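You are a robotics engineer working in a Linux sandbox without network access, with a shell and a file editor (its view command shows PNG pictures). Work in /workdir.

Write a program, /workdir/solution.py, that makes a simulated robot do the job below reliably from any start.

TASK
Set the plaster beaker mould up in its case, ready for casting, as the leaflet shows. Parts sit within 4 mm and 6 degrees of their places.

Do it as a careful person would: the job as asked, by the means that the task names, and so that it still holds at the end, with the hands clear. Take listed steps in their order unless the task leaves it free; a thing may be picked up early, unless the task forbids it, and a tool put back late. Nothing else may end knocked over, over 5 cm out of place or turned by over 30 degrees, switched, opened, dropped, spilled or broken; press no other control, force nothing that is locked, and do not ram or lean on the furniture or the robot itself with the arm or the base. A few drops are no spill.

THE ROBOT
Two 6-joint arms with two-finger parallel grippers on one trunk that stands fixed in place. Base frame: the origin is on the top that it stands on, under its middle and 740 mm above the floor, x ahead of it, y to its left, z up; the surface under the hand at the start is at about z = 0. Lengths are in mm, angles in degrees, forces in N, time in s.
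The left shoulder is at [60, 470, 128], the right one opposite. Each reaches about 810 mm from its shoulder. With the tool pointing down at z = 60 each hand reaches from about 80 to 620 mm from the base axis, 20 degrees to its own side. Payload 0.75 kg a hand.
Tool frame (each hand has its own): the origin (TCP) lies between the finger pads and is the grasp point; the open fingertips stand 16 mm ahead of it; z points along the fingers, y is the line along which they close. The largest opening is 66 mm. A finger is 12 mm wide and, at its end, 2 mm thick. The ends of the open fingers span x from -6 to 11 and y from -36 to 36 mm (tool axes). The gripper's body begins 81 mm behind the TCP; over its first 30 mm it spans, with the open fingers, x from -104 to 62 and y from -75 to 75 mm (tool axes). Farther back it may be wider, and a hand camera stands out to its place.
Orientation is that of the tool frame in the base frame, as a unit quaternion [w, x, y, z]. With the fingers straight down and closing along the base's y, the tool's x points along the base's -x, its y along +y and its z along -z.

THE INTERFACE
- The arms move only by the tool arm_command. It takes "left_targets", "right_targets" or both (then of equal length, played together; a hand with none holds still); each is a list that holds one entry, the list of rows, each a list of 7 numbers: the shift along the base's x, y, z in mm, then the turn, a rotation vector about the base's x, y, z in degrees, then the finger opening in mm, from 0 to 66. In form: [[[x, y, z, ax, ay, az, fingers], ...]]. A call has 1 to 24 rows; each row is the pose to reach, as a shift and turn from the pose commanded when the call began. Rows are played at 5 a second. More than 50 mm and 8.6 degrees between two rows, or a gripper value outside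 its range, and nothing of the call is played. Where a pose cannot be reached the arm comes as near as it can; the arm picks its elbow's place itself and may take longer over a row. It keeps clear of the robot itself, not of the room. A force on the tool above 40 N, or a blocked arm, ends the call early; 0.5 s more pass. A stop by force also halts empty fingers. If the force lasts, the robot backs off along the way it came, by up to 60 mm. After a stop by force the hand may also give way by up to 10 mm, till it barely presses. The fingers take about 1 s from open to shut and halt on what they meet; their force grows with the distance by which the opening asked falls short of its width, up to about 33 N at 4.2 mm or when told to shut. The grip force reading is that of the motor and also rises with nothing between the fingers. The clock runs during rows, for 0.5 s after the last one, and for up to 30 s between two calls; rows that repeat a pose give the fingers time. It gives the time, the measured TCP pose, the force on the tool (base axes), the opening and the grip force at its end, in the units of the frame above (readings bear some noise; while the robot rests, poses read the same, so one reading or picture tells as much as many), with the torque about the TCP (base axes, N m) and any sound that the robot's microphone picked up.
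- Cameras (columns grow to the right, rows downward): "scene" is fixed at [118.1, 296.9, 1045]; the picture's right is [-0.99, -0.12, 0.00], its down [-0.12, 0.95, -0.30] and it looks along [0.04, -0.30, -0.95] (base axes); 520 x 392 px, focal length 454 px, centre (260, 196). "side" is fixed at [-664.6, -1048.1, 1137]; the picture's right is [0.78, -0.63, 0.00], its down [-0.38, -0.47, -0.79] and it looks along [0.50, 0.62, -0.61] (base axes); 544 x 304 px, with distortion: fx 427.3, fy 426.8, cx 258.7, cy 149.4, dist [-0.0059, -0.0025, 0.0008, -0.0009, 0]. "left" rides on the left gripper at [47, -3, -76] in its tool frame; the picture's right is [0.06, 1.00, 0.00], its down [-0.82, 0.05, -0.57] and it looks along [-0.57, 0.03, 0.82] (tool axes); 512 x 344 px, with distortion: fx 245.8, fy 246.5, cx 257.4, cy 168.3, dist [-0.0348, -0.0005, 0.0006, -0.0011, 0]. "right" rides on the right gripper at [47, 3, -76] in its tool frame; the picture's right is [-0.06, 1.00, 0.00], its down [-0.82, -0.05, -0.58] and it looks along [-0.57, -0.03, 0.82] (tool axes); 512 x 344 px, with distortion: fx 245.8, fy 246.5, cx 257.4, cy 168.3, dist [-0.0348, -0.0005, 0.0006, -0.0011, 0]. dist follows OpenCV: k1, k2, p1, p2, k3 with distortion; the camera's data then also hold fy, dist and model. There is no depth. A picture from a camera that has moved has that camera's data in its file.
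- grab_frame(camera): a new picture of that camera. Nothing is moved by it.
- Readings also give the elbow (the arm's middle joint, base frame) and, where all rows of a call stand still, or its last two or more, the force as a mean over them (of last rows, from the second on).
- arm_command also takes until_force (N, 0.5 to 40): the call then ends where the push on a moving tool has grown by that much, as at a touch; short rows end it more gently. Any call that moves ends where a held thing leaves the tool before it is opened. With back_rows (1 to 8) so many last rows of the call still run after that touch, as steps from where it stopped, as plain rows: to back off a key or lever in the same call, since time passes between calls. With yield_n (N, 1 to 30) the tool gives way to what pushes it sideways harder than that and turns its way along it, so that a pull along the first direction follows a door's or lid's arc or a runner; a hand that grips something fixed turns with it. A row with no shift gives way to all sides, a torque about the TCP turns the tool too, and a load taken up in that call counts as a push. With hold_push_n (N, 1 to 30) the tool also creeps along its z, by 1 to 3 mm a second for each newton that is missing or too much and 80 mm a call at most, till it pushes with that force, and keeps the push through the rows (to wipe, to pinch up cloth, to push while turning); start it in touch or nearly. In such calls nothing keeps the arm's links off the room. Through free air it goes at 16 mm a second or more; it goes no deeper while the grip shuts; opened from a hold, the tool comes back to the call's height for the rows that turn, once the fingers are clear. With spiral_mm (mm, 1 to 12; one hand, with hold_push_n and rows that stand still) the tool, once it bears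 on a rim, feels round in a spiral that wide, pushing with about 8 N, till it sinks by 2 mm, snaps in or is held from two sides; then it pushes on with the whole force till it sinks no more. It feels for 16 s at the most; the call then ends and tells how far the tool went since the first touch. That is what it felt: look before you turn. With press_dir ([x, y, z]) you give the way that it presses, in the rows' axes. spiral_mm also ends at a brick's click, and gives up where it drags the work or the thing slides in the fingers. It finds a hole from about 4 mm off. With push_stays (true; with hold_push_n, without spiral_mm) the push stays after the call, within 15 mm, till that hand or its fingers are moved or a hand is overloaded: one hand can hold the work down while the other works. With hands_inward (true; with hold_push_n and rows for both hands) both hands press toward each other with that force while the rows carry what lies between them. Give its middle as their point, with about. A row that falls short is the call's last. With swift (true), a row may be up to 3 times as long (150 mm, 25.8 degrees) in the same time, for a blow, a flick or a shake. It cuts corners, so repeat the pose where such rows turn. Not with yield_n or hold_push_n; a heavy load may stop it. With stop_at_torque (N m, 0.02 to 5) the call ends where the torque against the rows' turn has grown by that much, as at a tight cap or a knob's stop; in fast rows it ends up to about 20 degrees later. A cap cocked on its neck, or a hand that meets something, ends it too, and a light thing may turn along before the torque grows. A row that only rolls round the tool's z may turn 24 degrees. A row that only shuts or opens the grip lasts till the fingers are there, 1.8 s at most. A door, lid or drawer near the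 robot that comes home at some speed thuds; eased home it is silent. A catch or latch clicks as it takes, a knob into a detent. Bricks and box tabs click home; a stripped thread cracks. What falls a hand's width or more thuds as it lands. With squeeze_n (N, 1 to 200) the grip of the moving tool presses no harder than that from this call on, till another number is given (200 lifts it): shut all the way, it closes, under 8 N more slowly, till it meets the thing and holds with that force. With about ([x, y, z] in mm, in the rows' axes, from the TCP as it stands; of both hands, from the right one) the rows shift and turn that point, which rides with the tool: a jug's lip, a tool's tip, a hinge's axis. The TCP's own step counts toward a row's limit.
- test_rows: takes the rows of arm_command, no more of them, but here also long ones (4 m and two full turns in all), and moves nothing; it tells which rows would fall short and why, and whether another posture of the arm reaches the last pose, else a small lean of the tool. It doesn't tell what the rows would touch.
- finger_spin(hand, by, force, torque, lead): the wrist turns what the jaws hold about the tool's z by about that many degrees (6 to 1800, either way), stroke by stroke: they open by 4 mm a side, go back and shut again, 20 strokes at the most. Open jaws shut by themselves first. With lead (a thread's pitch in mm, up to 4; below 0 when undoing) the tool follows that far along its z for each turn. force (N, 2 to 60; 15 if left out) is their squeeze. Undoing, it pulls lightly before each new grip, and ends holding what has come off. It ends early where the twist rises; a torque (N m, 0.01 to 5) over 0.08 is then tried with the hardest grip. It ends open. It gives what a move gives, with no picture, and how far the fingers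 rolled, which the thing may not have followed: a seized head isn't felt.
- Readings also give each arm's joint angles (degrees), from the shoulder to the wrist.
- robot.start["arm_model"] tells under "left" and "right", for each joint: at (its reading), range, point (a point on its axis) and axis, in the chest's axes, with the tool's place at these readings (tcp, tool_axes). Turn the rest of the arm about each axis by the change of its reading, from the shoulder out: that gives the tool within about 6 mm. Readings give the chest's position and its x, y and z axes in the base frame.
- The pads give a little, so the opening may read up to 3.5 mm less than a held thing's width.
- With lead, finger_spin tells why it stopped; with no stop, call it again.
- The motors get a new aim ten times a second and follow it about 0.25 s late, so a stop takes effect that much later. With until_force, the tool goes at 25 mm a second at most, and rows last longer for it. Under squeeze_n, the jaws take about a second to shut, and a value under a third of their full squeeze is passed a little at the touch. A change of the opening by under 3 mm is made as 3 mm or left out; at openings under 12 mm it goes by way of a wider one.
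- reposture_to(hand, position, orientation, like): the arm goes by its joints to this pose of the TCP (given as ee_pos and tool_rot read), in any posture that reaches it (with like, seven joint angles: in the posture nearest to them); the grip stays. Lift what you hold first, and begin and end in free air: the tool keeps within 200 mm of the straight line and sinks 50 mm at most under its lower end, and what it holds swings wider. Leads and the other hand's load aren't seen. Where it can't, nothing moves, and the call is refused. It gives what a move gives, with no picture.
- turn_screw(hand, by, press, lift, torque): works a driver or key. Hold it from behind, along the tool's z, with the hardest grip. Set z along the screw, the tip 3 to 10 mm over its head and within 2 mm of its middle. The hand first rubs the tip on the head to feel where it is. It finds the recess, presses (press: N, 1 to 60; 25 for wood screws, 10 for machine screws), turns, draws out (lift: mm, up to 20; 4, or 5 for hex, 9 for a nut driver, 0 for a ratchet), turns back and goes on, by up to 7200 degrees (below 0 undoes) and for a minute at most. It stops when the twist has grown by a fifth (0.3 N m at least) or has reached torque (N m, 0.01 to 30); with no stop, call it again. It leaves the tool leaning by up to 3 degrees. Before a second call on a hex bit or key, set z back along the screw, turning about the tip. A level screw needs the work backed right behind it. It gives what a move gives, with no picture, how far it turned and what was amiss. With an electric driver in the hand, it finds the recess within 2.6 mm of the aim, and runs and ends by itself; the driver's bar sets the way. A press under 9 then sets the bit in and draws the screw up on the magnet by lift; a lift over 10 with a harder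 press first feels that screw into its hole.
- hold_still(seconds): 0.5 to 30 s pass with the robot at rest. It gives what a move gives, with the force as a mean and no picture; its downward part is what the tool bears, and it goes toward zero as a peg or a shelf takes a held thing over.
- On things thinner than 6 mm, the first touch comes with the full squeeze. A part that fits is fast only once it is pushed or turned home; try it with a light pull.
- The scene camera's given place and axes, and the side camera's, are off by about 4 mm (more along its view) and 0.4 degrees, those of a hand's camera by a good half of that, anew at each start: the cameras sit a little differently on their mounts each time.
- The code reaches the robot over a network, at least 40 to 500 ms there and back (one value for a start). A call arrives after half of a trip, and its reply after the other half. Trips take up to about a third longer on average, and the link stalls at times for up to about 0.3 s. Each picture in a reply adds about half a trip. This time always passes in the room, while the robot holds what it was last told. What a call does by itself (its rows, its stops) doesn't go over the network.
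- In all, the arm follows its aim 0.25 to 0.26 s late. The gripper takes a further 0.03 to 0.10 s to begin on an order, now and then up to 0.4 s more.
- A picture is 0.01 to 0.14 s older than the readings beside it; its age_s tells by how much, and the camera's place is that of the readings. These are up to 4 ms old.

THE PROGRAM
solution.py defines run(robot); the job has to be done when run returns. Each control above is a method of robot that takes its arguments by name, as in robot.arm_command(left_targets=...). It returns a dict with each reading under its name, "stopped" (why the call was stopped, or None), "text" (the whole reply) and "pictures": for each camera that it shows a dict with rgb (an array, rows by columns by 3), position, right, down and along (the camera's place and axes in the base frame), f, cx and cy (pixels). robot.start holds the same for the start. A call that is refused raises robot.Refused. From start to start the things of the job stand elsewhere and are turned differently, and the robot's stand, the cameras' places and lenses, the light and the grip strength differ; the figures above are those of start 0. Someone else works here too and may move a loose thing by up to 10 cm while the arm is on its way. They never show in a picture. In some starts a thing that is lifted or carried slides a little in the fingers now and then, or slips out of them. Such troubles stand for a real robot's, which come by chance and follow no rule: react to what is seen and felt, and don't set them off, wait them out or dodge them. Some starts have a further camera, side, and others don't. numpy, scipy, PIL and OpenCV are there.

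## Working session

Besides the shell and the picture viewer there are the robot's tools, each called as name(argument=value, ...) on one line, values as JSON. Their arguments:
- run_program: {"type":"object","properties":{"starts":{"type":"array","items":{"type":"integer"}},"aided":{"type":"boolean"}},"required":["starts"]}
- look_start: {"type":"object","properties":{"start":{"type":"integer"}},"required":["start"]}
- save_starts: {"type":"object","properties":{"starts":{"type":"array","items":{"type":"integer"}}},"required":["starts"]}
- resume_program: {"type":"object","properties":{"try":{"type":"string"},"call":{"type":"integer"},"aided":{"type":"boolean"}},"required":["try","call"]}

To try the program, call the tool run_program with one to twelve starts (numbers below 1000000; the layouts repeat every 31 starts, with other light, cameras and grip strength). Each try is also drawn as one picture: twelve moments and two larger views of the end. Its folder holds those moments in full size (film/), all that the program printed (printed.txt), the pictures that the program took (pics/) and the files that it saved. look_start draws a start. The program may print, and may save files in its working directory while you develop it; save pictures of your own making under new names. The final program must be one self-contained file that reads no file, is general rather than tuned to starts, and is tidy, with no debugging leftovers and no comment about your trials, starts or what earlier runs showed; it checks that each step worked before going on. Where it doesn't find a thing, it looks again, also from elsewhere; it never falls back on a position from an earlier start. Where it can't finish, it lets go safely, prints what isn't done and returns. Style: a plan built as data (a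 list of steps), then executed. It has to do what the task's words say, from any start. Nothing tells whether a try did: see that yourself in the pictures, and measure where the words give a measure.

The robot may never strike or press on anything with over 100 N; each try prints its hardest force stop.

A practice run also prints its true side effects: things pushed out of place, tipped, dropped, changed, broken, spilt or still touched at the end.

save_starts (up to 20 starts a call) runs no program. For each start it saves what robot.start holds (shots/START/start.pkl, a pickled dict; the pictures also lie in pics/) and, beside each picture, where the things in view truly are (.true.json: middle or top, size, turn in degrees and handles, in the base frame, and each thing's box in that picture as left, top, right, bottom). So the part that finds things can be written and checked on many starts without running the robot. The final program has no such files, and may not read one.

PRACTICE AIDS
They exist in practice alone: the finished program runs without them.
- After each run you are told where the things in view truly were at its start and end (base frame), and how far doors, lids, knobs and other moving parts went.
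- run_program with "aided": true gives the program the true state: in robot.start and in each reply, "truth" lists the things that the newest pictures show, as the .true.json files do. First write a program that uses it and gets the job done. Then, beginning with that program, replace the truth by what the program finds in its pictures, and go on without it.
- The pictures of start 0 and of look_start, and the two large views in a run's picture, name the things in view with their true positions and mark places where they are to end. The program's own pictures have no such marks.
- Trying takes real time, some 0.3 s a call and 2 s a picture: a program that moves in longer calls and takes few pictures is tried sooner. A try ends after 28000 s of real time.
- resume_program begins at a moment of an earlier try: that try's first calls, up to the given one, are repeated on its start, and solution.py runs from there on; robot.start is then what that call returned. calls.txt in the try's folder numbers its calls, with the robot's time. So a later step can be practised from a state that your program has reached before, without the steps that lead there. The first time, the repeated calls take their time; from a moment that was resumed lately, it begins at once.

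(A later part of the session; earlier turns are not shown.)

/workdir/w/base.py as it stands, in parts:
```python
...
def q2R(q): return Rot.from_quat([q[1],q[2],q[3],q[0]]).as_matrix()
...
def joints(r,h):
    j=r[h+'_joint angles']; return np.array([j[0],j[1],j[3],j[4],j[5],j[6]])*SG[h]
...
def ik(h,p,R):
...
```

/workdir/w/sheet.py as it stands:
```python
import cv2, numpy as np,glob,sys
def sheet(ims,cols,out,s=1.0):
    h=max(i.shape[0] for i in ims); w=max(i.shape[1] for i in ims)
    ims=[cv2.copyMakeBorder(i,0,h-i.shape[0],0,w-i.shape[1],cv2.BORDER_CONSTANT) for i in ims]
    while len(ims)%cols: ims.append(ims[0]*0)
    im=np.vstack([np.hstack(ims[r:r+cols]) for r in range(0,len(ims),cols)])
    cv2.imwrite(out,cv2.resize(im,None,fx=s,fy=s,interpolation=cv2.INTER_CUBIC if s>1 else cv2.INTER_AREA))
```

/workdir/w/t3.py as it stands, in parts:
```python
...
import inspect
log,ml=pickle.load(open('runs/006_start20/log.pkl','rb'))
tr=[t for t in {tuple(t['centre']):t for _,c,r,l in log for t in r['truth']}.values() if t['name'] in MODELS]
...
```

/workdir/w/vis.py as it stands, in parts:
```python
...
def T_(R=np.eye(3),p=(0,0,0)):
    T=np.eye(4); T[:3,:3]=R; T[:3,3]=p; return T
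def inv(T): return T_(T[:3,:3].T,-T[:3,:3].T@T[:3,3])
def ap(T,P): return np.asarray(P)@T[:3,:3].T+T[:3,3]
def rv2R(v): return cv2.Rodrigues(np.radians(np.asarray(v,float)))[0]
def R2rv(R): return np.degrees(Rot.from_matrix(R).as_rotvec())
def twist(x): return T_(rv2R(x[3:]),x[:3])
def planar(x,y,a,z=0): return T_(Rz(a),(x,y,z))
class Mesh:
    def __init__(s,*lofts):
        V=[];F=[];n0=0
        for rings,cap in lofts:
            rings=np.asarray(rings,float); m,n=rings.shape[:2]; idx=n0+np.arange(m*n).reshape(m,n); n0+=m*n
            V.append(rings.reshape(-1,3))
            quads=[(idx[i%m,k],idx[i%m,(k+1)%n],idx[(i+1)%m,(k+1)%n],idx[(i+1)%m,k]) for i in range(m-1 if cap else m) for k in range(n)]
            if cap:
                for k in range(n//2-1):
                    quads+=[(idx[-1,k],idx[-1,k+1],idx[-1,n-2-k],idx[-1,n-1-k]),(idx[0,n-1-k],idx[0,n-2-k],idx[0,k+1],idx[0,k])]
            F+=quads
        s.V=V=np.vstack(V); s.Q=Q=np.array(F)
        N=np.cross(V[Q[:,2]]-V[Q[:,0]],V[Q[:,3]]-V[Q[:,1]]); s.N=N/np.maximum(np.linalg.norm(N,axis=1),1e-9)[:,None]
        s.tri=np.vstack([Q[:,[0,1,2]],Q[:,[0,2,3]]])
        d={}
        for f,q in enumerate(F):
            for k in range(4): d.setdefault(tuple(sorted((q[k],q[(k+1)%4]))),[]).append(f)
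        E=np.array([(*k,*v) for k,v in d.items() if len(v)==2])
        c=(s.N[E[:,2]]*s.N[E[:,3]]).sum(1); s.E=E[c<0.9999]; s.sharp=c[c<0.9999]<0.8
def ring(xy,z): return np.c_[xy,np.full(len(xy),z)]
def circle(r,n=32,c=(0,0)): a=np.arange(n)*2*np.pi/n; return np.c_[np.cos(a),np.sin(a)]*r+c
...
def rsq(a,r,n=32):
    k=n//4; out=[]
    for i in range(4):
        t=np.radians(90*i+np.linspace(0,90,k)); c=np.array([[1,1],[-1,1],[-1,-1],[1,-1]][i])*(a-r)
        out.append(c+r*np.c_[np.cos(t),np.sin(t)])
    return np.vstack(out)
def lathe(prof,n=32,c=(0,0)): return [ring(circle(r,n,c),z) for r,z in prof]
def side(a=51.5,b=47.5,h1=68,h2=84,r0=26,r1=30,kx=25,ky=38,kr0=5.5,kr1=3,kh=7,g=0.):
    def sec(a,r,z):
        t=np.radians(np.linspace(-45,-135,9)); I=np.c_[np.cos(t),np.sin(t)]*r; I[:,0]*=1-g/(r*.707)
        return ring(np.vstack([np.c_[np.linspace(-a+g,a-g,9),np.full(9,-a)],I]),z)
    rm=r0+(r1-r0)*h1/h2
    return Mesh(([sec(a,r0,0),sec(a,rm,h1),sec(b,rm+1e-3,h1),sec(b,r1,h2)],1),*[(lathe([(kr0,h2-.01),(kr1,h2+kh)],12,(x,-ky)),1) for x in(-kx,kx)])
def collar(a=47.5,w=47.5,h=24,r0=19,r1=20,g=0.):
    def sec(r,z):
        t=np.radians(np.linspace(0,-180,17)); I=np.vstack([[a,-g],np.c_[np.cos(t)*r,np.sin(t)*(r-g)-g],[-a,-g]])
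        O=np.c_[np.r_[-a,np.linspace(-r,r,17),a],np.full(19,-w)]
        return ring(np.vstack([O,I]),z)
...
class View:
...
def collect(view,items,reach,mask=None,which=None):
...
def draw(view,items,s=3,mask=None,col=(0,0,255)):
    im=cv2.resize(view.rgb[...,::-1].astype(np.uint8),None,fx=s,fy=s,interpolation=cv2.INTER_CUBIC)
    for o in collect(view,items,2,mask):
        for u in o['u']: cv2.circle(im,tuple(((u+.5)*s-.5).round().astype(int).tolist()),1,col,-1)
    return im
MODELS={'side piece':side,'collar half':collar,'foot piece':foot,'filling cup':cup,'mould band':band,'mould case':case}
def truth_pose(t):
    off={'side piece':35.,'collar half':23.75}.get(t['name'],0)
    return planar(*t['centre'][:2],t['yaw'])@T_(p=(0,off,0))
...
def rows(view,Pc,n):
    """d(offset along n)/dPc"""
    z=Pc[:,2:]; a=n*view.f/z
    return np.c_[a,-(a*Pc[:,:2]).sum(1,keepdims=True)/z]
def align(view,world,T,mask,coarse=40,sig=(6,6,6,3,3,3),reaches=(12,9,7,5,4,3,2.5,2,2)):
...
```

```bash
cd /workdir; cat > w/t4.py <<'E'
exec(open('w/vis.py').read())
np.set_printoptions(precision=1,suppress=True,linewidth=220,floatmode='fixed',sign=' ')
for run in ('007_start1',):
    log,ml=pickle.load(open(f'runs/{run}/log.pkl','rb'))
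    for hh in ('left','right'):
        for h,part,w,kw,r in ml:
            if h!=hh: continue
            p,R=part[-1]; qc=ik(h,p,R); q=joints(r,h); qp=ik(h,*part[max(-4,-len(part))])
            f=lambda a:' '.join(f'{x:6.1f}' for x in a)
            print(len(part),f(p),'| dp',f(r[h+'_ee_pos']-p),'| dR',f(R2rv(q2R(r[h+'_tool_rot'])@R.T)),'| F',f(r[h+'_force']),'| dq',f(q-qc),'| step',f(qc-qp))
E
python3 w/t4.py; python3 - <<'E'
import pickle
log,ml=pickle.load(open('/workdir/runs/007_start1/log.pkl','rb'))
print(ml[5][-1]['text'])
E
```

```text
13  250.0  500.0  300.0 | dp    4.4    2.0    5.5 | dR   -1.0    0.2    0.1 | F    5.7   -0.1    5.6 | dq    1.3    1.4   -2.0   -1.0    1.0    0.9 | step   13.9  -10.6    9.8   -0.0    0.6   13.9
20  275.6   27.3  248.1 | dp    1.9    2.0    2.6 | dR    0.0    0.9    0.5 | F   -8.8   15.9  -10.2 | dq    0.6    0.4   -1.1   -0.8    1.0   -0.2 | step   -3.9    3.4   -3.5   -0.5    0.1   -1.0
14  229.6  143.2  278.4 | dp    3.2   -4.3   -5.2 | dR    1.9    2.1    0.6 | F    6.0  -10.7    5.2 | dq    0.8    2.9   -2.6   -1.0    2.3    0.4 | step   -0.5   -2.0    2.6    1.4   -0.0    7.2
7  280.9   -8.9  221.1 | dp    0.7    2.0    1.8 | dR    0.8    1.6   -0.2 | F   -5.7   16.8   -7.0 | dq    0.6    2.4   -4.9   -1.1    3.8    0.9 | step   -0.2    6.6   -8.3   -0.2    0.0   -6.6
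11  300.1  272.6  241.8 | dp    2.7   -1.1    0.8 | dR    1.0    2.7   -0.6 | F    8.3   -5.2    4.3 | dq    0.0    2.5   -2.5   -0.2    2.9   -0.5 | step    4.8   -5.4    7.7   -3.5   -1.7    5.9
13  256.1  -42.9  153.4 | dp    0.7    6.0   -1.5 | dR    0.2    1.1   -0.4 | F   -3.8   14.2   -3.3 | dq    0.7   -1.0    1.9   -1.1   -0.6    1.0 | step   -4.5    4.0   -4.3    3.5   -0.8  -10.0
12  210.5  172.9  187.9 | dp   -1.8    0.4   -2.2 | dR    0.8    0.1   -0.3 | F    6.5   -8.1    3.8 | dq   -0.4    0.4   -0.1    0.3    0.3   -0.3 | step    1.6   -4.1    5.1   -2.2   -0.5   -5.2
15  302.1   71.7  161.4 | dp   -5.5    4.7    1.1 | dR    0.6    1.5   -0.4 | F   -6.0    7.9   -1.1 | dq    0.2   -0.4    0.2   -0.5    1.8    0.0 | step    0.7    1.3   -0.9   -1.3   -1.4    8.4
11  185.6  144.6  215.4 | dp   -0.7    0.8   -7.2 | dR    0.9    0.8   -0.2 | F    1.9   -0.9   -4.3 | dq    0.2    0.8    0.5   -0.5   -0.1    0.5 | step   -2.8   -0.7   -0.5    3.9    4.0   -7.9
9  242.2  -55.5  151.2 | dp   -1.4    2.7    0.6 | dR    0.1    0.1   -0.6 | F   -3.3   17.7   -4.3 | dq   -0.1   -1.2    2.2   -0.1   -0.9    0.2 | step   -0.4    6.1   -7.8    1.4    0.3   -3.9
10  361.6  187.5  184.9 | dp    0.6    0.4   -6.0 | dR    1.2    0.2   -0.1 | F    6.9   -8.6    3.0 | dq   -0.1    0.9   -0.0    0.5    0.1    0.0 | step    3.9   -5.3    7.5   -1.6   -3.4   -3.5
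9  275.0  -32.4  152.6 | dp    0.2    3.3   -0.9 | dR    0.8   -0.9    0.3 | F   -6.6   14.4   -5.0 | dq   -0.2   -0.4    0.8    1.2   -0.2   -0.5 | step   -2.3    4.0   -5.0   -2.7    0.9   -1.9
24  273.5  205.4  244.8 | dp    2.5   -2.4   -1.9 | dR    1.6    1.9   -0.1 | F    6.1   -6.9    2.8 | dq    0.2    2.3   -2.2   -0.2    2.3   -0.3 | step    2.3   -5.3    5.1    0.0    0.3   25.4
4  266.4  224.2  245.3 | dp    2.0   -3.1   -0.9 | dR    1.7    1.8   -0.2 | F    5.9   -6.9    3.3 | dq   -0.2    2.3   -2.3    0.1    2.4   -0.3 | step    0.8   -1.8    1.7    0.0    0.1    8.5
12  285.0  -27.2  157.1 | dp   -0.2    4.0    0.4 | dR    0.4    1.6   -0.3 | F   -8.3   15.5   -4.6 | dq    0.6    0.1   -0.2   -1.3    1.2    0.7 | step   -2.3    5.0   -5.3    1.1    0.6   -9.6
18  271.2  116.7  212.3 | dp   -0.5   -2.5   -7.1 | dR    1.4   -0.3   -0.6 | F    3.8  -12.4    1.8 | dq   -0.4    1.1    0.1    0.6   -0.1    0.2 | step   -0.5   -1.5    2.0    2.1    0.3   -8.3
24  318.4   -6.4  172.1 | dp   -2.2    3.0    1.0 | dR    1.6    1.4    0.1 | F  -10.0   15.5   -6.1 | dq    0.1    1.4   -2.7   -0.3    3.3   -0.6 | step    2.0    3.2   -4.8   -5.3    0.2   24.4
4  324.8  -14.5  171.9 | dp   -1.9    2.2    1.0 | dR    1.9    1.4   -0.0 | F   -3.2    5.0   -0.8 | dq   -0.0    2.1   -4.1   -0.2    4.1   -1.0 | step    0.7    1.1   -1.6   -1.8    0.1    8.1
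24  207.5  120.0  281.8 | dp    2.8   -3.8   -4.1 | dR    0.9   -0.1   -0.1 | F    4.9   -6.6    2.7 | dq   -0.1    1.5   -1.2    0.5    0.5    0.0 | step   -1.0   -4.4    4.1    1.0    0.9  -24.5
4  198.6  134.4  286.6 | dp    2.1   -3.8   -4.3 | dR    1.3   -0.6    0.0 | F    3.7   -7.7    2.9 | dq   -0.6    1.3   -0.9    1.1    0.4   -0.4 | step   -0.3   -1.5    1.4    0.3    0.3   -8.2
22  266.1  -48.8  152.8 | dp   -0.2    2.5   -0.2 | dR    0.9    1.5    0.3 | F   -3.1   10.5   -1.6 | dq    0.5    1.2   -2.2   -1.2    2.5    0.5 | step   -0.3    2.1   -2.0    0.7   -0.3    7.6
17  324.9  235.1  265.9 | dp    1.4   -1.4   -4.3 | dR    0.3    0.8   -0.6 | F    6.8   -6.9    5.6 | dq    0.2    1.0   -0.2   -0.5    0.2    0.7 | step    2.2   -3.4    3.7   -1.0   -0.7   -5.1
10  291.0  -24.2  187.6 | dp   -0.1    3.2   -0.8 | dR   -0.3   -0.0    0.0 | F   -8.6   17.2   -6.1 | dq    0.2   -1.8    3.6   -0.2   -2.0    0.4 | step   -2.9    6.3   -7.4   -0.3    2.1   -1.6
18  323.3   67.5  166.1 | dp   -0.9   -0.6  -10.2 | dR    2.0    2.4   -0.8 | F    7.8   -9.9    1.7 | dq    0.2    2.3   -1.7    0.0    2.7   -0.3 | step    0.9   -1.9    3.7   -1.2   -2.7    8.3
22  293.4  -34.0  178.4 | dp   -0.6    2.1    0.4 | dR   -0.2   -0.3   -0.0 | F   -8.5   18.8   -6.6 | dq   -0.0   -1.4    2.6    0.2   -1.5    0.2 | step   -0.8    1.7   -3.2    1.1    2.2   -8.4
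8  222.0  101.2  245.5 | dp    2.3   -3.5   -7.7 | dR    1.7   -0.3   -0.3 | F    5.0  -12.7    4.8 | dq   -0.3    2.0   -1.2    0.9    0.7    0.1 | step   -0.5   -4.6    5.8    0.9    1.3   -6.8
13  250.0  470.0  300.0 | dp    1.7   -0.6    5.7 | dR   -0.8    0.3    0.0 | F    5.7   -0.6    6.3 | dq    0.7    0.9   -1.8   -0.8    1.2    0.5 | step   15.3  -11.0    9.3   -0.1   -1.0   27.4
13  250.0 -500.0  300.0 | dp    2.5   -0.1    7.8 | dR    0.9    0.1   -0.1 | F    6.0   -0.4    5.1 | dq   -0.7    1.2   -2.3    0.9    1.5   -0.4 | step  -14.0  -10.7    9.8    0.0    0.7  -14.0
20  247.9  -28.4  211.9 | dp    0.7   -2.9    1.1 | dR    0.2    0.1   -0.0 | F   -6.2  -17.0   -8.5 | dq   -0.2   -0.7    1.1    0.1   -0.5   -0.1 | step    4.3    3.4   -3.2   -0.2    0.1    3.8
21  265.8 -279.2  157.7 | dp   -1.9   -0.8    1.0 | dR   -1.9    2.2   -0.3 | F    7.0    6.2    1.9 | dq    0.1    1.6   -1.5    0.1    2.8    0.2 | step   -1.3   -1.9    3.4    0.1   -1.1   -8.9
19  170.2 -146.2  202.6 | dp   -0.6    0.3   -0.1 | dR   -0.7    0.7    0.1 | F    2.5    8.9    2.5 | dq   -0.4    0.6   -0.8    1.0    0.8   -1.0 | step    2.1   -0.6    0.3   -0.9   -1.5    9.4
19  353.6  -66.0  193.9 | dp   -2.4   -1.3    1.3 | dR   -1.5    1.4   -0.2 | F  -12.5  -14.2   -8.4 | dq    0.0    1.7   -2.9    0.1    3.3    0.6 | step   -1.6    2.9   -4.0    1.3    2.4   -8.9
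6  370.6  -84.8  258.0 | dp   -1.6    0.0    1.8 | dR   -1.8    1.2    0.0 | F  -14.4  -14.2  -11.1 | dq    0.3    3.2   -5.9    0.1    4.8    1.4 | step   -1.6   -0.4   -2.3    2.4    1.6   -6.7
17  280.7  -35.5  171.7 | dp    1.0   -0.2  -13.7 | dR   -1.4    2.2    0.1 | F    8.2   17.8    4.6 | dq   -0.6    2.1   -0.8    1.3    0.9   -0.9 | step    1.3   -0.0    1.1   -1.4   -0.6    8.0
3  278.8  -39.1  150.1 | dp    1.0   -1.1  -11.9 | dR   -1.6    2.0    0.0 | F    7.0   15.2    2.6 | dq   -0.7    2.0   -1.0    1.2    1.3   -0.9 | step    0.0    0.0    0.0    0.0    0.0    0.0
8  292.2  -88.1  167.5 | dp   -0.3   -0.1  -10.2 | dR   -0.8    1.3    0.5 | F    8.3   10.7    2.2 | dq   -0.3    1.3   -0.0    0.7    0.2   -0.9 | step   -2.1   -2.2    2.9    3.3   -1.9    3.5
8  229.6  -96.7  170.3 | dp   -0.9    0.5   -6.6 | dR   -0.9    1.8    0.2 | F    3.8    9.6    2.1 | dq   -0.5    1.2   -0.5    1.8    0.5   -1.4 | step    3.3   -2.3    3.3   -5.1   -2.8    0.3
11  287.3 -341.8  173.6 | dp    0.7    1.4    2.3 | dR   -0.1    2.0   -0.1 | F    8.2    5.7    1.8 | dq   -0.3    1.5   -1.7    0.6    2.1   -0.1 | step   -5.5   -1.1    0.9    2.8    3.3  -11.8
12  290.7  -21.7  164.7 | dp   -1.1   -2.2    0.4 | dR    0.6    0.8    0.2 | F   -9.3  -19.9   -7.4 | dq   -0.3   -1.2    2.2    1.0   -1.2   -0.3 | step    4.1    5.5   -8.0   -1.1    2.6   11.1
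20  354.7  -93.1  187.7 | dp   -0.1    0.6  -12.4 | dR   -3.2    2.4    0.5 | F   12.5   12.2    3.6 | dq    0.4    3.3   -2.8   -0.8    3.3    1.0 | step   -1.1   -1.2    2.0    1.2   -1.5   -8.3
11  350.5 -182.3  207.7 | dp    1.8    0.3   -7.2 | dR   -1.0    2.6    1.0 | F   10.4    5.2    2.8 | dq   -0.2    2.5   -1.8    0.1    2.4    0.1 | step   -1.7   -1.8    2.7    1.7   -0.8    4.8
17  267.9  -30.1  160.9 | dp   -1.8   -2.6    1.7 | dR    0.4    0.0    0.2 | F   -5.1  -15.6   -5.3 | dq    0.0   -1.0    1.3    0.2   -0.6   -0.3 | step    2.6    1.8   -2.5   -2.7    1.2    9.1
20  302.0  -92.0  216.6 | dp    0.0    1.6   -8.9 | dR   -2.7    2.3   -0.2 | F    6.6   11.9    4.4 | dq   -0.1    2.9   -2.6    0.6    3.3   -0.1 | step   -0.5   -1.2    1.3    0.2   -1.1   -8.0
10  233.6   13.6  234.0 | dp   -0.2   -4.5    0.9 | dR   -0.6    1.3    0.5 | F   -4.6  -11.5   -4.5 | dq   -0.6    0.0   -0.2    1.2    1.6   -0.8 | step    1.0    0.8   -1.3    1.5   -0.8    7.7
12  335.9  -80.0  224.7 | dp   -3.2   -2.7    2.2 | dR   -1.7    1.5   -0.1 | F   -9.7  -10.6   -7.1 | dq   -0.0    1.1   -2.1    0.2    3.3    0.5 | step   -1.5    0.3   -0.6   -0.3    1.7   -9.0
24  249.7  -49.0  272.8 | dp    0.1   -2.0    1.9 | dR   -0.0   -0.5    0.4 | F   -6.2  -14.3   -9.4 | dq    0.1   -0.4    0.3   -0.4   -0.2   -0.5 | step    1.7    0.2   -1.6   -0.7    1.8   24.9
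2  249.7  -49.0  272.8 | dp   -0.0   -2.1    2.2 | dR   -0.0   -0.5    0.3 | F   -5.4  -15.0   -8.9 | dq    0.1   -0.4    0.3   -0.4   -0.1   -0.4 | step    0.0    0.0    0.0    0.0    0.0    0.0
8  230.9 -123.0  192.0 | dp    0.0    1.0   -3.5 | dR   -0.6    0.8   -0.0 | F    5.3    9.1    2.4 | dq   -0.1    0.9   -0.5    0.4    0.5   -0.2 | step   -0.8   -4.5    9.0    0.9   -6.9   -7.3
5  286.4  -85.3  150.3 | dp   -4.2   -5.2    2.0 | dR    0.3    0.7    0.0 | F   -3.8   -8.0   -0.8 | dq   -0.4   -1.0    1.0    1.1    0.4   -0.7 | step   -1.8    4.3   -2.5    1.4   -1.5  -10.0
10  276.4  -61.9  259.9 | dp   -1.1   -2.4    2.4 | dR    0.2   -0.5   -0.2 | F   -7.5  -11.2   -7.4 | dq    0.1   -0.9    1.0   -0.3   -0.7    0.1 | step    0.3    1.9   -5.5   -0.1    5.7    7.9
16  222.5 -306.0  223.2 | dp   -2.4   -0.4    3.7 | dR   -0.2    2.1   -0.3 | F    4.1    6.7    5.1 | dq   -0.8    0.8   -1.5    1.4    2.1   -0.8 | step   -0.5   -3.4    4.4   -1.1   -1.1   -8.1
13  250.0 -470.0  300.0 | dp    1.0   -0.6    0.6 | dR    0.9    1.1    0.8 | F    1.1   -0.1   -4.7 | dq   -1.1    1.0   -0.8    0.9    1.0   -1.6 | step  -11.6   -1.3   -2.6    1.4    3.9   10.8
time: 19.6
left_ee_pos: [302.8, 271.5, 242.6]
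left_tool_rot: [0.072, 0.858, 0.466, -0.204]
left_force: [8.3, -5.2, 4.3]
left_mean force: [8.3, -3.95, 3.99]
left_ft_torque: [0.18, 0.25, -0.08]
left_width: 66.0
left_finger_force: 0.1
left_joint angles: [24.5, -5.8, 0.0, 97.5, 23.8, 95.8, -97.7]
left_elbow: [86.0, 458.0, 433.1]
right_ee_pos: [251.9, -500.8, 306.8]
right_tool_rot: [-0.002, 0.002, 1.0, 0.009]
right_force: [8.6, -0.2, 5.8]
right_mean force: [6.76, -0.05, 5.61]
right_ft_torque: [-0.11, -0.2, -0.02]
right_width: 66.0
right_finger_force: 0.1
right_joint angles: [-10.0, -28.6, 0.0, 101.8, 0.9, 107.3, -9.6]
right_elbow: [-30.0, -454.1, 420.0]
left joints allow a turn about the tool's z of: [70.0, -270.0]
chest position: [-0.1, -0.1, 127.9]
chest axes: [[1.0, 0.0, 0.0], [0.0, 1.0, 0.0], [0.0, 0.0, 1.0]]
```

```bash
cd /workdir; python3 - <<'E'
import re
s=open('w/vis.py').read()
s=s.replace("""        c=(s.N[E[:,2]]*s.N[E[:,3]]).sum(1); s.E=E[c<0.9999]; s.sharp=c[c<0.9999]<0.8""",
"""        c=(s.N[E[:,2]]*s.N[E[:,3]]).sum(1); s.E=E[c<0.9999]; s.sharp=c[c<0.9999]<0.8
        if hasattr(s,'drop'): pass""")
s=s.replace("""    return Mesh(([sec(a,r0,0),sec(a,rm,h1),sec(b,rm+1e-3,h1),sec(b,r1,h2)],1),*[(lathe([(kr0,h2-.01),(kr1,h2+kh)],12,(x,-ky)),1) for x in(-kx,kx)])""",
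"""    m=Mesh(([sec(a,r0,0),sec(a,rm,h1),sec(b,rm+1e-3,h1),sec(b,r1,h2)],1),*[(lathe([(kr0,h2-.01),(kr1,h2+kh)],12,(x,-ky)),1) for x in(-kx,kx)])
    A,B=m.V[m.E[:,0]],m.V[m.E[:,1]]; k=~((abs(A[:,2]-h1)<.01)&(abs(B[:,2]-h1)<.01)&(np.maximum(A[:,1],B[:,1])>-40)); m.E=m.E[k]; m.sharp=m.sharp[k]
    return m""")
open('w/vis.py','w').write(s)
E
cat > w/t5.py <<'E'
exec(open('w/vis.py').read())
import json
ims=[]
for run in ('007_start1','007_start5','007_start10','007_start15'):
    log,ml=pickle.load(open(f'runs/{run}/log.pkl','rb'))
    for t,c,r,l in log[1::4]: ims.append(r['pictures'][c]['rgb'][:240,60:450,::-1])
sheet(ims[:30],5,'w/a.png',1)
E
python3 w/t5.py
```

```text
(no output)
```

View /workdir/w/a.png

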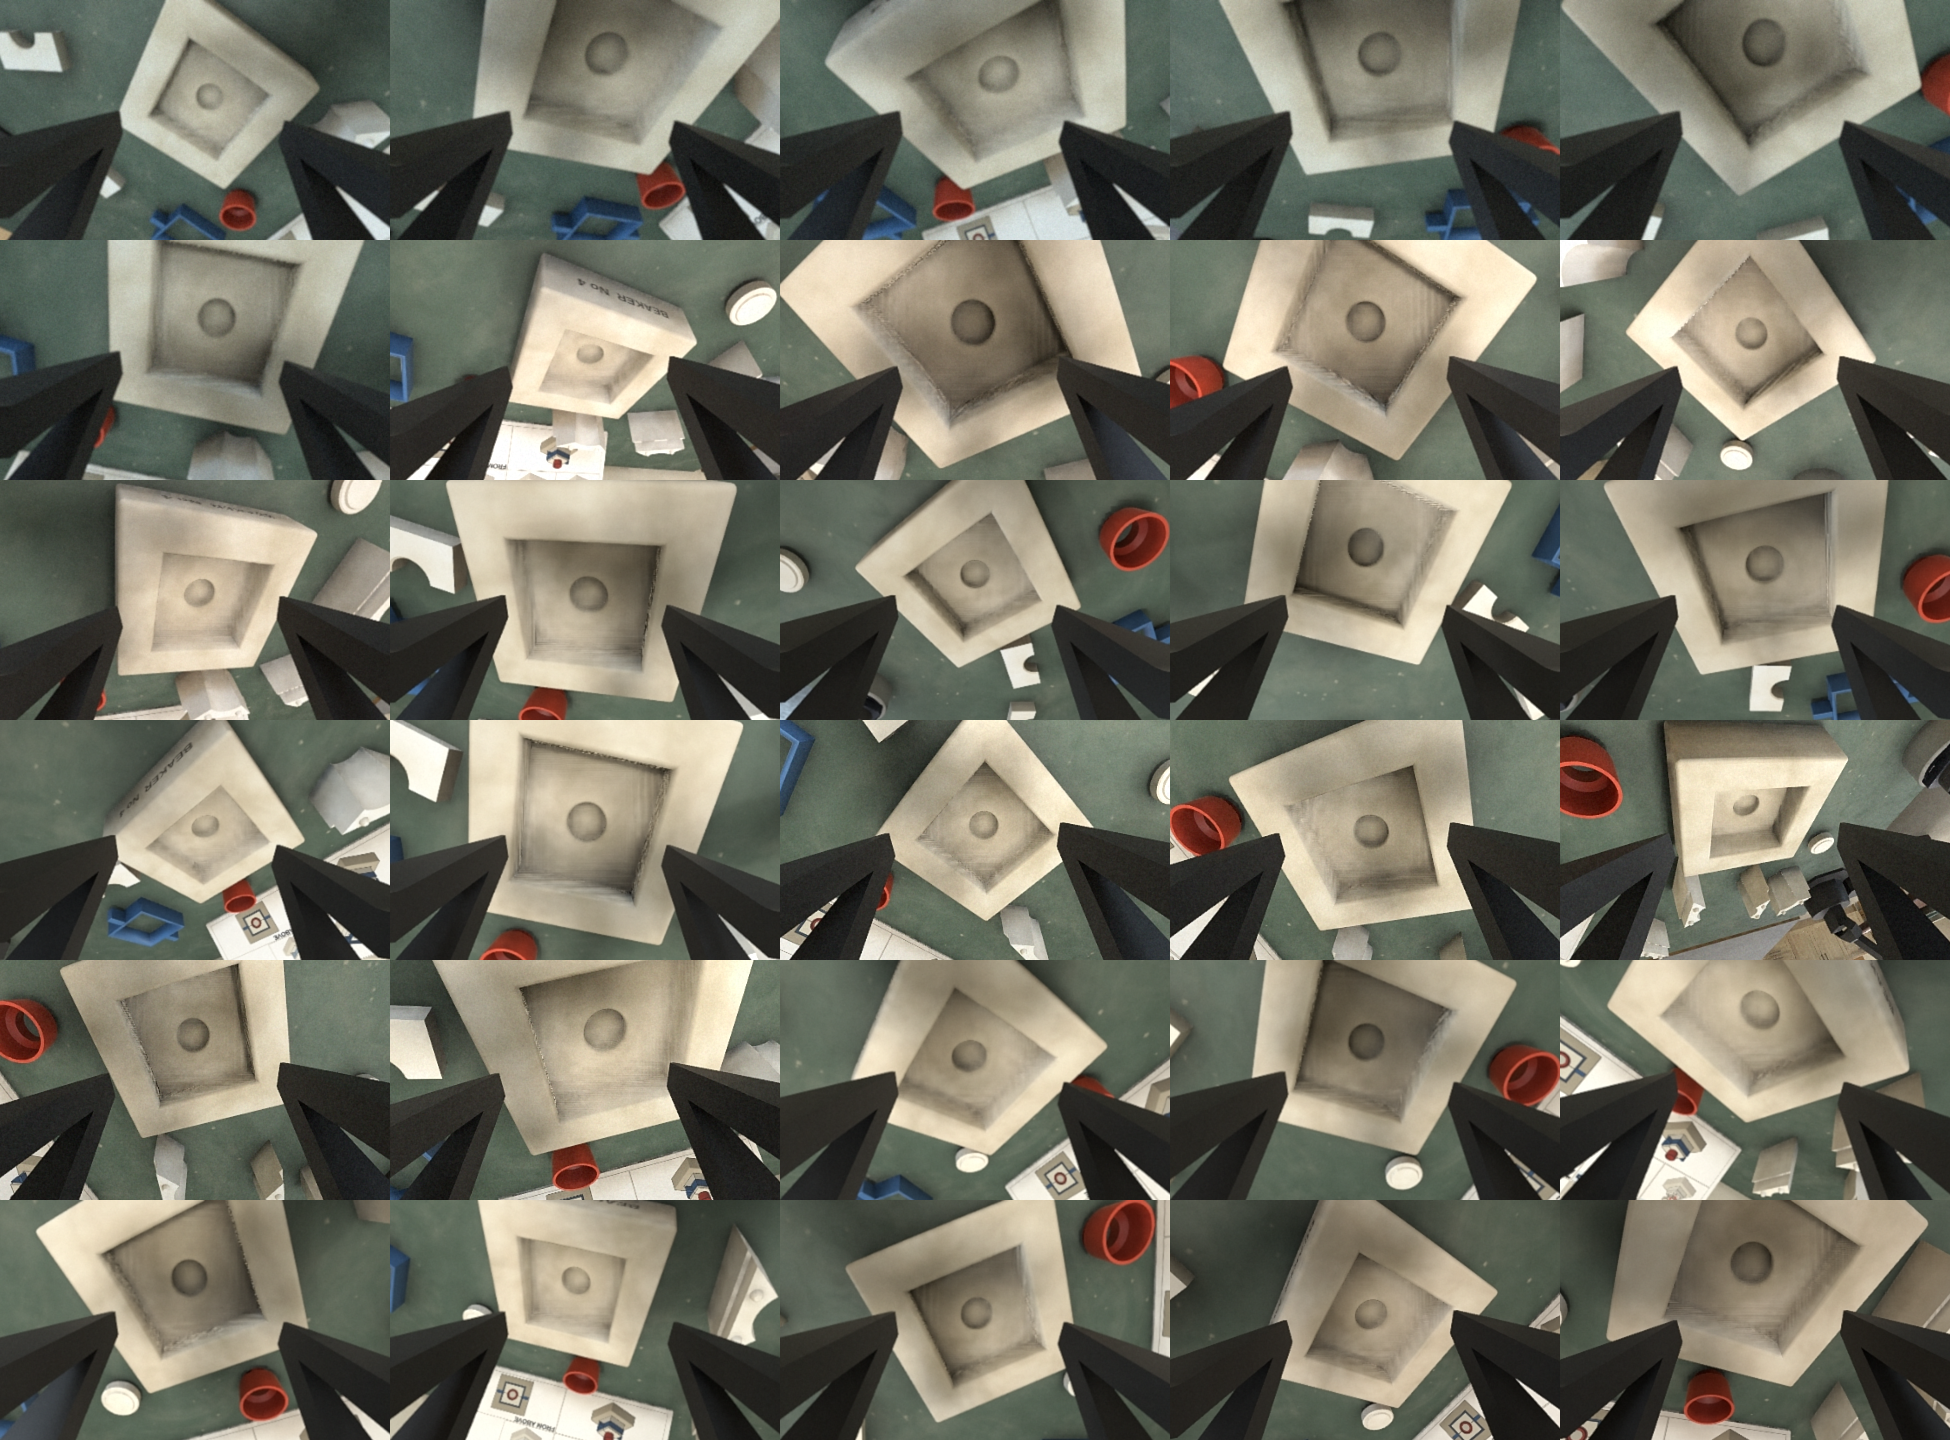

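```bash
cd /workdir; cat >> w/vis.py <<'E'
def case(a=88,h=62,p1=56,p0=52.5,hc=54,hf=16,rr=19,rr0=18,hr=8,rc=4,a0=88,re=4):
    t=np.radians((np.arange(32)+.5)*360/32); cir=np.c_[np.cos(t),np.sin(t)]
    edge=[ring(rsq(a-re*(1-np.cos(t)),max(rc-re*(1-np.cos(t)),.02)),h-re*(1-np.sin(t))) for t in np.radians([0,22.5,45,67.5,90])]
    low=[ring(rsq(a0-re*(1-np.cos(t)),max(rc-re*(1-np.cos(t)),.02)),re*(1-np.sin(t))) for t in np.radians([90,60,30,0])]
    return Mesh(([*low,*edge,ring(rsq(p1,.01),h),ring(rsq(p0,.01),hc),ring(rsq(p0,.01),hf),ring(cir*rr,hf),ring(cir*rr0,hr)],1))
MODELS['mould case']=case
E
cat > w/ba.py <<'E'
exec(open('w/vis.py').read())
import inspect,json,time
import scipy.sparse as sp, scipy.sparse.linalg as spl
np.set_printoptions(precision=2,suppress=True,linewidth=220)
runs=['006_start20','007_start1','007_start5','007_start10','007_start15']
PAR={k:{n:float(p.default) for n,p in inspect.signature(f).parameters.items()} for k,f in MODELS.items()}
if os.path.exists('w/par.json'):
    for k,v in json.load(open('w/par.json')).items(): PAR[k].update({a:b for a,b in v.items() if a in PAR[k]})
PAR0={k:dict(v) for k,v in PAR.items()}
FIX={'side piece':['g'],'collar half':['h'],'foot piece':['h'],'filling cup':['h'],'mould band':['h'],'mould case':['h']}
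views=[];objs=[]
for ri,run in enumerate(runs):
    log,ml=pickle.load(open(f'runs/{run}/log.pkl','rb'))
    tr=[t for t in {tuple(t['centre']):t for _,c,r,l in log for t in r['truth']}.values() if t['name'] in MODELS]
    o0=len(objs); objs+=[dict(name=t['name'],T=truth_pose(t),T0=truth_pose(t)) for t in tr]
    vs=[dict(v=View(r['pictures'][c]),c=c,run=run,objs=list(range(o0,len(objs))),l=l) for t,c,r,l in log if c!='scene']
    for c in('left','right'):
        m=np.mean([x['v'].rgb.max(2)<60 for x in vs if x['c']==c],0)>.6; m=cv2.dilate(m.astype(np.uint8),np.ones((7,7)))>0
        for x in vs:
            if x['c']==c: x['mask']=m
    for x in vs: x['v'].rgb=x['v'].rgb.astype(np.uint8)
    views+=vs
M={k:f(**PAR[k]) for k,f in MODELS.items()}
def world(x): return [(M[objs[i]['name']],objs[i]['T']) for i in x['objs']]
if os.path.exists('w/ba.pkl') and 'fresh' not in sys.argv:
    Ts,Os=pickle.load(open('w/ba.pkl','rb'))[:2]
    for x,T in zip(views,Ts): x['T']=T
    for o,T in zip(objs,Os): o['T']=T
else:
    for x in views: x['T'],C,x['q']=align(x['v'],world(x),x['v'].T,x['mask'])
    for run in runs:
        for c in('left','right'):
            g=[x for x in views if x['run']==run and x['c']==c]
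            rv=np.median([R2rv(x['T'][:3,:3]@x['v'].T[:3,:3].T) for x in g],0); dp=np.median([x['T'][:3,3]-x['v'].T[:3,3] for x in g],0)
            print(run,c,rv,dp)
            for x in g:
                T,C,q=align(x['v'],world(x),T_(rv2R(rv)@x['v'].T[:3,:3],x['v'].T[:3,3]+dp),x['mask'],25,sig=(4,4,4,1.5,1.5,1.5))
                if q>x['q']: x['T'],x['q']=T,q
keys=[(k,n) for k in PAR for n in PAR[k] if n not in FIX[k]]
for it,reach in enumerate((4,4,3,3,2.5,2.5,2,2)):
    dV={(k,n):(MODELS[k](**{**PAR[k],n:PAR[k][n]+.01}).V-M[k].V)/.01 for k,n in keys}
    N=len(keys)+3*len(objs)+6*len(views); H=np.zeros((N,N)); b=np.zeros(N); allr=[]
    for vi,x in enumerate(views):
        v=x['v']; Ti=inv(x['T']); W=world(x); obs=collect(v,[(m,Ti@T) for m,T in W],reach,x['mask']); good=[]
        for o in obs:
            oi=x['objs'][o['i']]; name=objs[oi]['name']; m,To=W[o['i']]; Tc=Ti@To; Pc=ap(Tc,o['P']); A=rows(v,Pc,o['n']); Ao=A@Tc[:3,:3]; r=-o['off']
            ks=[i for i,k in enumerate(keys) if k[0]==name]
            Js=np.array([(Ao*(dV[keys[i]][m.E[o['e'],0]]*(1-o['t'][:,None])+dV[keys[i]][m.E[o['e'],1]]*o['t'][:,None])).sum(1) for i in ks]).T
            J=np.c_[Js,Ao[:,:2],np.radians(np.cross(o['P'],Ao)[:,2]),-A,-np.radians(np.cross(Pc,A))]
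            idx=np.r_[ks,len(keys)+3*oi+np.arange(3),len(keys)+3*len(objs)+6*vi+np.arange(6)]
            w=np.minimum(o['g']/12,1)**2/(1+(r/(reach/4))**2)/(reach/2)**2
            H[np.ix_(idx,idx)]+=J.T@(J*w[:,None]); b[idx]+=J.T@(w*r); good+=list((abs(r)<.8)[o['g']>6]); allr+=list(r[o['g']>12])
        x['q']=np.mean(good); x['n']=len(good)
        i=len(keys)+3*len(objs)+6*vi; D=inv(v.T)@x['T']; Pi=1/np.array([8,8,8,4,4,4.])**2
        H[range(i,i+6),range(i,i+6)]+=Pi; b[i:i+6]+=Pi*np.r_[D[:3,3],R2rv(D[:3,:3])]
    for oi,o in enumerate(objs):
        i=len(keys)+3*oi; D=inv(o['T0'])@o['T']; Pi=1/np.array([.3,.3,.3])**2
        H[range(i,i+3),range(i,i+3)]+=Pi; b[i:i+3]+=Pi*np.r_[D[:2,3],R2rv(D[:3,:3])[2]]
    for i,(k,n) in enumerate(keys): H[i,i]+=1; b[i]+=(PAR[k][n]-PAR0[k][n])
    C=np.linalg.inv(H); d=-C@b
    for i,(k,n) in enumerate(keys): PAR[k][n]+=d[i]
    for oi,o in enumerate(objs): o['T']=o['T']@planar(*d[len(keys)+3*oi:][:3])
    for vi,x in enumerate(views): i=len(keys)+3*len(objs)+6*vi; x['T']=x['T']@twist(d[i:i+6]); x['C']=C[i:i+6,i:i+6]
    M={k:f(**PAR[k]) for k,f in MODELS.items()}
    print(it,np.median(np.abs(allr)),np.mean([x['q'] for x in views]))
for k in PAR: print(k,' '.join(f"{n}={v:.2f}"+(f"({np.sqrt(C[keys.index((k,n))][keys.index((k,n))]):.2f})" if (k,n) in keys else '') for n,v in PAR[k].items()))
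print(np.round([x['q'] for x in views],2))
json.dump(PAR,open('w/par.json','w'))
pickle.dump(([x['T'] for x in views],[o['T'] for o in objs],[dict(run=x['run'],c=x['c'],l=x['l'],T=x['T'],T0=x['v'].T,C=x['C'],q=x['q'],n=x['n']) for x in views]),open('w/ba.pkl','wb'))
sel=[5,11,12,13,14,15,18,24,28,30,32,34,60,62,63,100,120,150]
sheet([draw(views[i]['v'],[(m,inv(views[i]['T'])@T) for m,T in world(views[i])],3,views[i]['mask'])[:600,300:1200] for i in sel[:6]],2,'w/a.png',1)
sheet([draw(views[i]['v'],[(m,inv(views[i]['T'])@T) for m,T in world(views[i])],3,views[i]['mask'])[:600,300:1200] for i in sel[6:12]],2,'w/b.png',1)
E
time python3 w/ba.py fresh; time python3 w/ba.py
```

```text
006_start20 left [2.26 0.37 0.5 ] [ 3.43 -0.33 -1.3 ]
006_start20 right [-1.94 -0.86  2.98] [ 3.34 -1.06 -5.07]
007_start1 left [-3.69  0.14  1.57] [-6.5  -5.35  0.01]
007_start1 right [ 0.78  1.02 -0.57] [-0.67 -3.09 -0.96]
007_start5 left [-2.49  1.93  1.24] [-1.27  0.73 -0.01]
007_start5 right [-0.48  2.07 -2.13] [ 3.71 -2.11  0.26]
007_start10 left [ 1.27 -0.74  0.32] [ 2.95 -0.6  -2.69]
007_start10 right [ 1.23 -1.02  1.5 ] [-2.34  3.11 -1.27]
007_start15 left [-1.25 -0.99 -1.83] [-1.27 -2.63 -0.86]
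007_start15 right [-2.63 -3.97  1.38] [-1.61  2.57 -1.64]
0 0.3455759957432747 0.6882145255857017
1 0.28229281306266785 0.7225937447312838
2 0.2672162801027298 0.7670594994520924
3 0.2516822814941406 0.7844235683404293
4 0.2387770414352417 0.8084266790111245
5 0.2203775718808174 0.8223682217955747
6 0.20586103200912476 0.8416155258213143
7 0.1970556527376175 0.8438121438285504
side piece a=51.91(0.02) b=47.65(0.02) h1=65.36(0.04) h2=84.70(0.04) r0=25.53(0.06) r1=32.72(0.03) kx=24.04(0.03) ky=39.88(0.03) kr0=5.15(0.03) kr1=2.73(0.04) kh=6.23(0.06) g=0.00
collar half a=47.69(0.03) w=47.46(0.07) h=24.00 r0=20.50(0.07) r1=20.41(0.05) g=-0.03(0.07)
foot piece r=25.35(0.02) rp=14.95(0.48) hp=8.00(0.08) h1=21.11(0.06) r2=19.26(0.06) r3=19.17(0.04) h=26.00
filling cup R=28.73(0.02) R1=25.18(0.07) rs=18.68(0.96) rs0=18.50(0.10) hs=13.35(0.13) h=50.00 ri=25.19(0.02) rb=16.43(0.08) ri1=23.09(0.14) hi1=21.64(0.16) hi0=15.72(0.14)
mould band a=53.88(0.03) b=48.75(0.04) h=32.00 L=83.48(0.08) t=6.62(0.04) z0=9.32(0.15) z1=31.21(0.06)
mould case a=87.81(0.03) h=62.00 p1=53.03(0.02) p0=52.97(0.03) hc=54.25(0.99) hf=25.49(0.06) rr=17.26(0.02) rr0=20.03(0.13) hr=9.41(0.31) rc=4.10(0.11) a0=87.57(0.03) re=2.90(0.06)
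[0.92 0.95 0.93 0.92 0.83 0.86 0.89 0.85 0.93 0.91 0.94 0.96 0.71 0.83 0.84 0.96 0.94 0.89 0.82 0.89 0.84 0.85 0.86 0.86 0.76 0.82 0.74 0.97 0.87 0.83 0.85 0.86 0.83 0.87 0.74 0.77 0.89 0.77 0.79 0.87 0.81 0.79 0.85
 0.71 0.73 0.73 0.89 0.78 0.81 0.83 0.89 0.73 0.8  0.84 0.71 0.85 0.75 0.79 0.85 0.86 0.92 0.82 0.86 0.89 0.86 0.86 0.82 0.79 0.81 0.89 0.84 0.83 0.82 0.83 0.94 0.89 0.9  0.81 0.8  0.92 0.83 0.8  0.82 0.77 0.79 0.88
 0.91 0.84 0.87 0.79 0.88 0.89 0.9  0.91 0.8  0.82 0.82 0.79 0.87 0.86 0.87 0.8  0.84 0.85 0.9  0.89 0.83 0.85 0.85 0.91 0.81 0.79 0.84 0.87 0.81 0.86 0.86 0.88 0.87 0.87 0.84 0.78 0.87 0.92 0.83 0.84 0.88 0.85 0.79
 0.84 0.91 0.84 0.79 0.78 0.81 0.89 0.89 0.83 0.78 0.85 0.91 0.86 0.94 0.72 0.86 0.85 0.77 0.86 0.79 0.89 0.76 0.81 0.84 0.87 0.89 0.76 0.93 0.82 0.77 0.77 0.84 0.75 0.87 0.87 0.85 0.79 0.84 0.91 0.86 0.87 0.93 0.8
 0.83 0.79 0.81 0.8  0.93 0.92 0.83 0.86 0.91 0.8  0.91 0.84 0.88 0.85 0.91 0.8  0.87 0.89 0.73 0.85 0.76 0.81 0.86 0.82 0.95 0.86 0.9  0.84 0.88 0.88 0.82 0.9  0.88 0.76 0.73 0.81 0.82 0.87 0.86 0.83 0.87]
0 0.20628473162651062 0.8063375976477465
1 0.22476394474506378 0.8096390310035028
2 0.22392460703849792 0.8270951897319011
3 0.21495391428470612 0.8292009818130432
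4 0.2095968946814537 0.8406813173792853
5 0.20205388218164444 0.841429951789612
6 0.1960243210196495 0.8561528120539222
7 0.18944180011749268 0.856262343255613
side piece a=51.91(0.02) b=47.65(0.02) h1=65.28(0.04) h2=84.67(0.04) r0=25.47(0.06) r1=32.73(0.03) kx=24.04(0.03) ky=39.90(0.03) kr0=5.16(0.03) kr1=2.70(0.04) kh=6.14(0.06) g=0.00
collar half a=47.68(0.03) w=47.47(0.07) h=24.00 r0=20.51(0.07) r1=20.43(0.05) g=-0.02(0.07)
foot piece r=25.34(0.02) rp=14.14(0.67) hp=7.98(0.08) h1=21.06(0.06) r2=19.16(0.06) r3=19.20(0.04) h=26.00
filling cup R=28.73(0.02) R1=25.13(0.07) rs=18.84(0.96) rs0=18.51(0.10) hs=13.24(0.14) h=50.00 ri=25.20(0.02) rb=16.45(0.08) ri1=23.11(0.14) hi1=21.62(0.16) hi0=15.68(0.14)
mould band a=53.88(0.03) b=48.76(0.04) h=32.00 L=83.47(0.08) t=6.63(0.04) z0=9.43(0.15) z1=31.21(0.06)
mould case a=87.80(0.03) h=62.00 p1=52.94(0.02) p0=54.25(0.03) hc=54.22(1.00) hf=27.07(0.05) rr=17.39(0.02) rr0=23.02(0.18) hr=8.49(0.36) rc=4.08(0.11) a0=87.57(0.03) re=2.89(0.06)
[0.92 0.96 0.94 0.94 0.82 0.87 0.9  0.86 0.94 0.91 0.94 0.97 0.75 0.84 0.85 0.97 0.91 0.88 0.89 0.87 0.77 0.87 0.85 0.86 0.8  0.8  0.74 0.96 0.87 0.82 0.86 0.88 0.84 0.86 0.78 0.77 0.9  0.77 0.79 0.89 0.81 0.83 0.87
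 0.73 0.73 0.76 0.91 0.87 0.82 0.87 0.91 0.81 0.83 0.89 0.73 0.86 0.72 0.82 0.86 0.89 0.92 0.83 0.84 0.89 0.86 0.8  0.83 0.82 0.81 0.88 0.85 0.81 0.84 0.88 0.95 0.92 0.89 0.83 0.82 0.89 0.85 0.81 0.82 0.84 0.89 0.92
 0.89 0.81 0.87 0.84 0.91 0.89 0.91 0.91 0.83 0.83 0.82 0.82 0.87 0.89 0.87 0.77 0.85 0.89 0.91 0.89 0.85 0.89 0.9  0.92 0.86 0.81 0.85 0.86 0.82 0.92 0.88 0.89 0.87 0.9  0.86 0.82 0.87 0.89 0.84 0.87 0.86 0.88 0.81
 0.86 0.92 0.88 0.81 0.83 0.8  0.9  0.9  0.85 0.77 0.87 0.91 0.88 0.94 0.74 0.86 0.87 0.78 0.87 0.85 0.92 0.76 0.81 0.83 0.87 0.92 0.79 0.92 0.86 0.76 0.78 0.83 0.8  0.87 0.9  0.87 0.82 0.81 0.9  0.88 0.89 0.93 0.85
 0.87 0.82 0.82 0.83 0.93 0.91 0.83 0.84 0.92 0.81 0.91 0.85 0.89 0.83 0.91 0.81 0.85 0.91 0.81 0.86 0.79 0.82 0.86 0.83 0.96 0.86 0.91 0.87 0.87 0.93 0.85 0.91 0.89 0.79 0.73 0.81 0.82 0.88 0.84 0.86 0.85]
real	3m9.029s
user	5m20.059s
sys	0m1.604s

real	0m46.398s
user	1m23.142s
sys	0m1.483s
```

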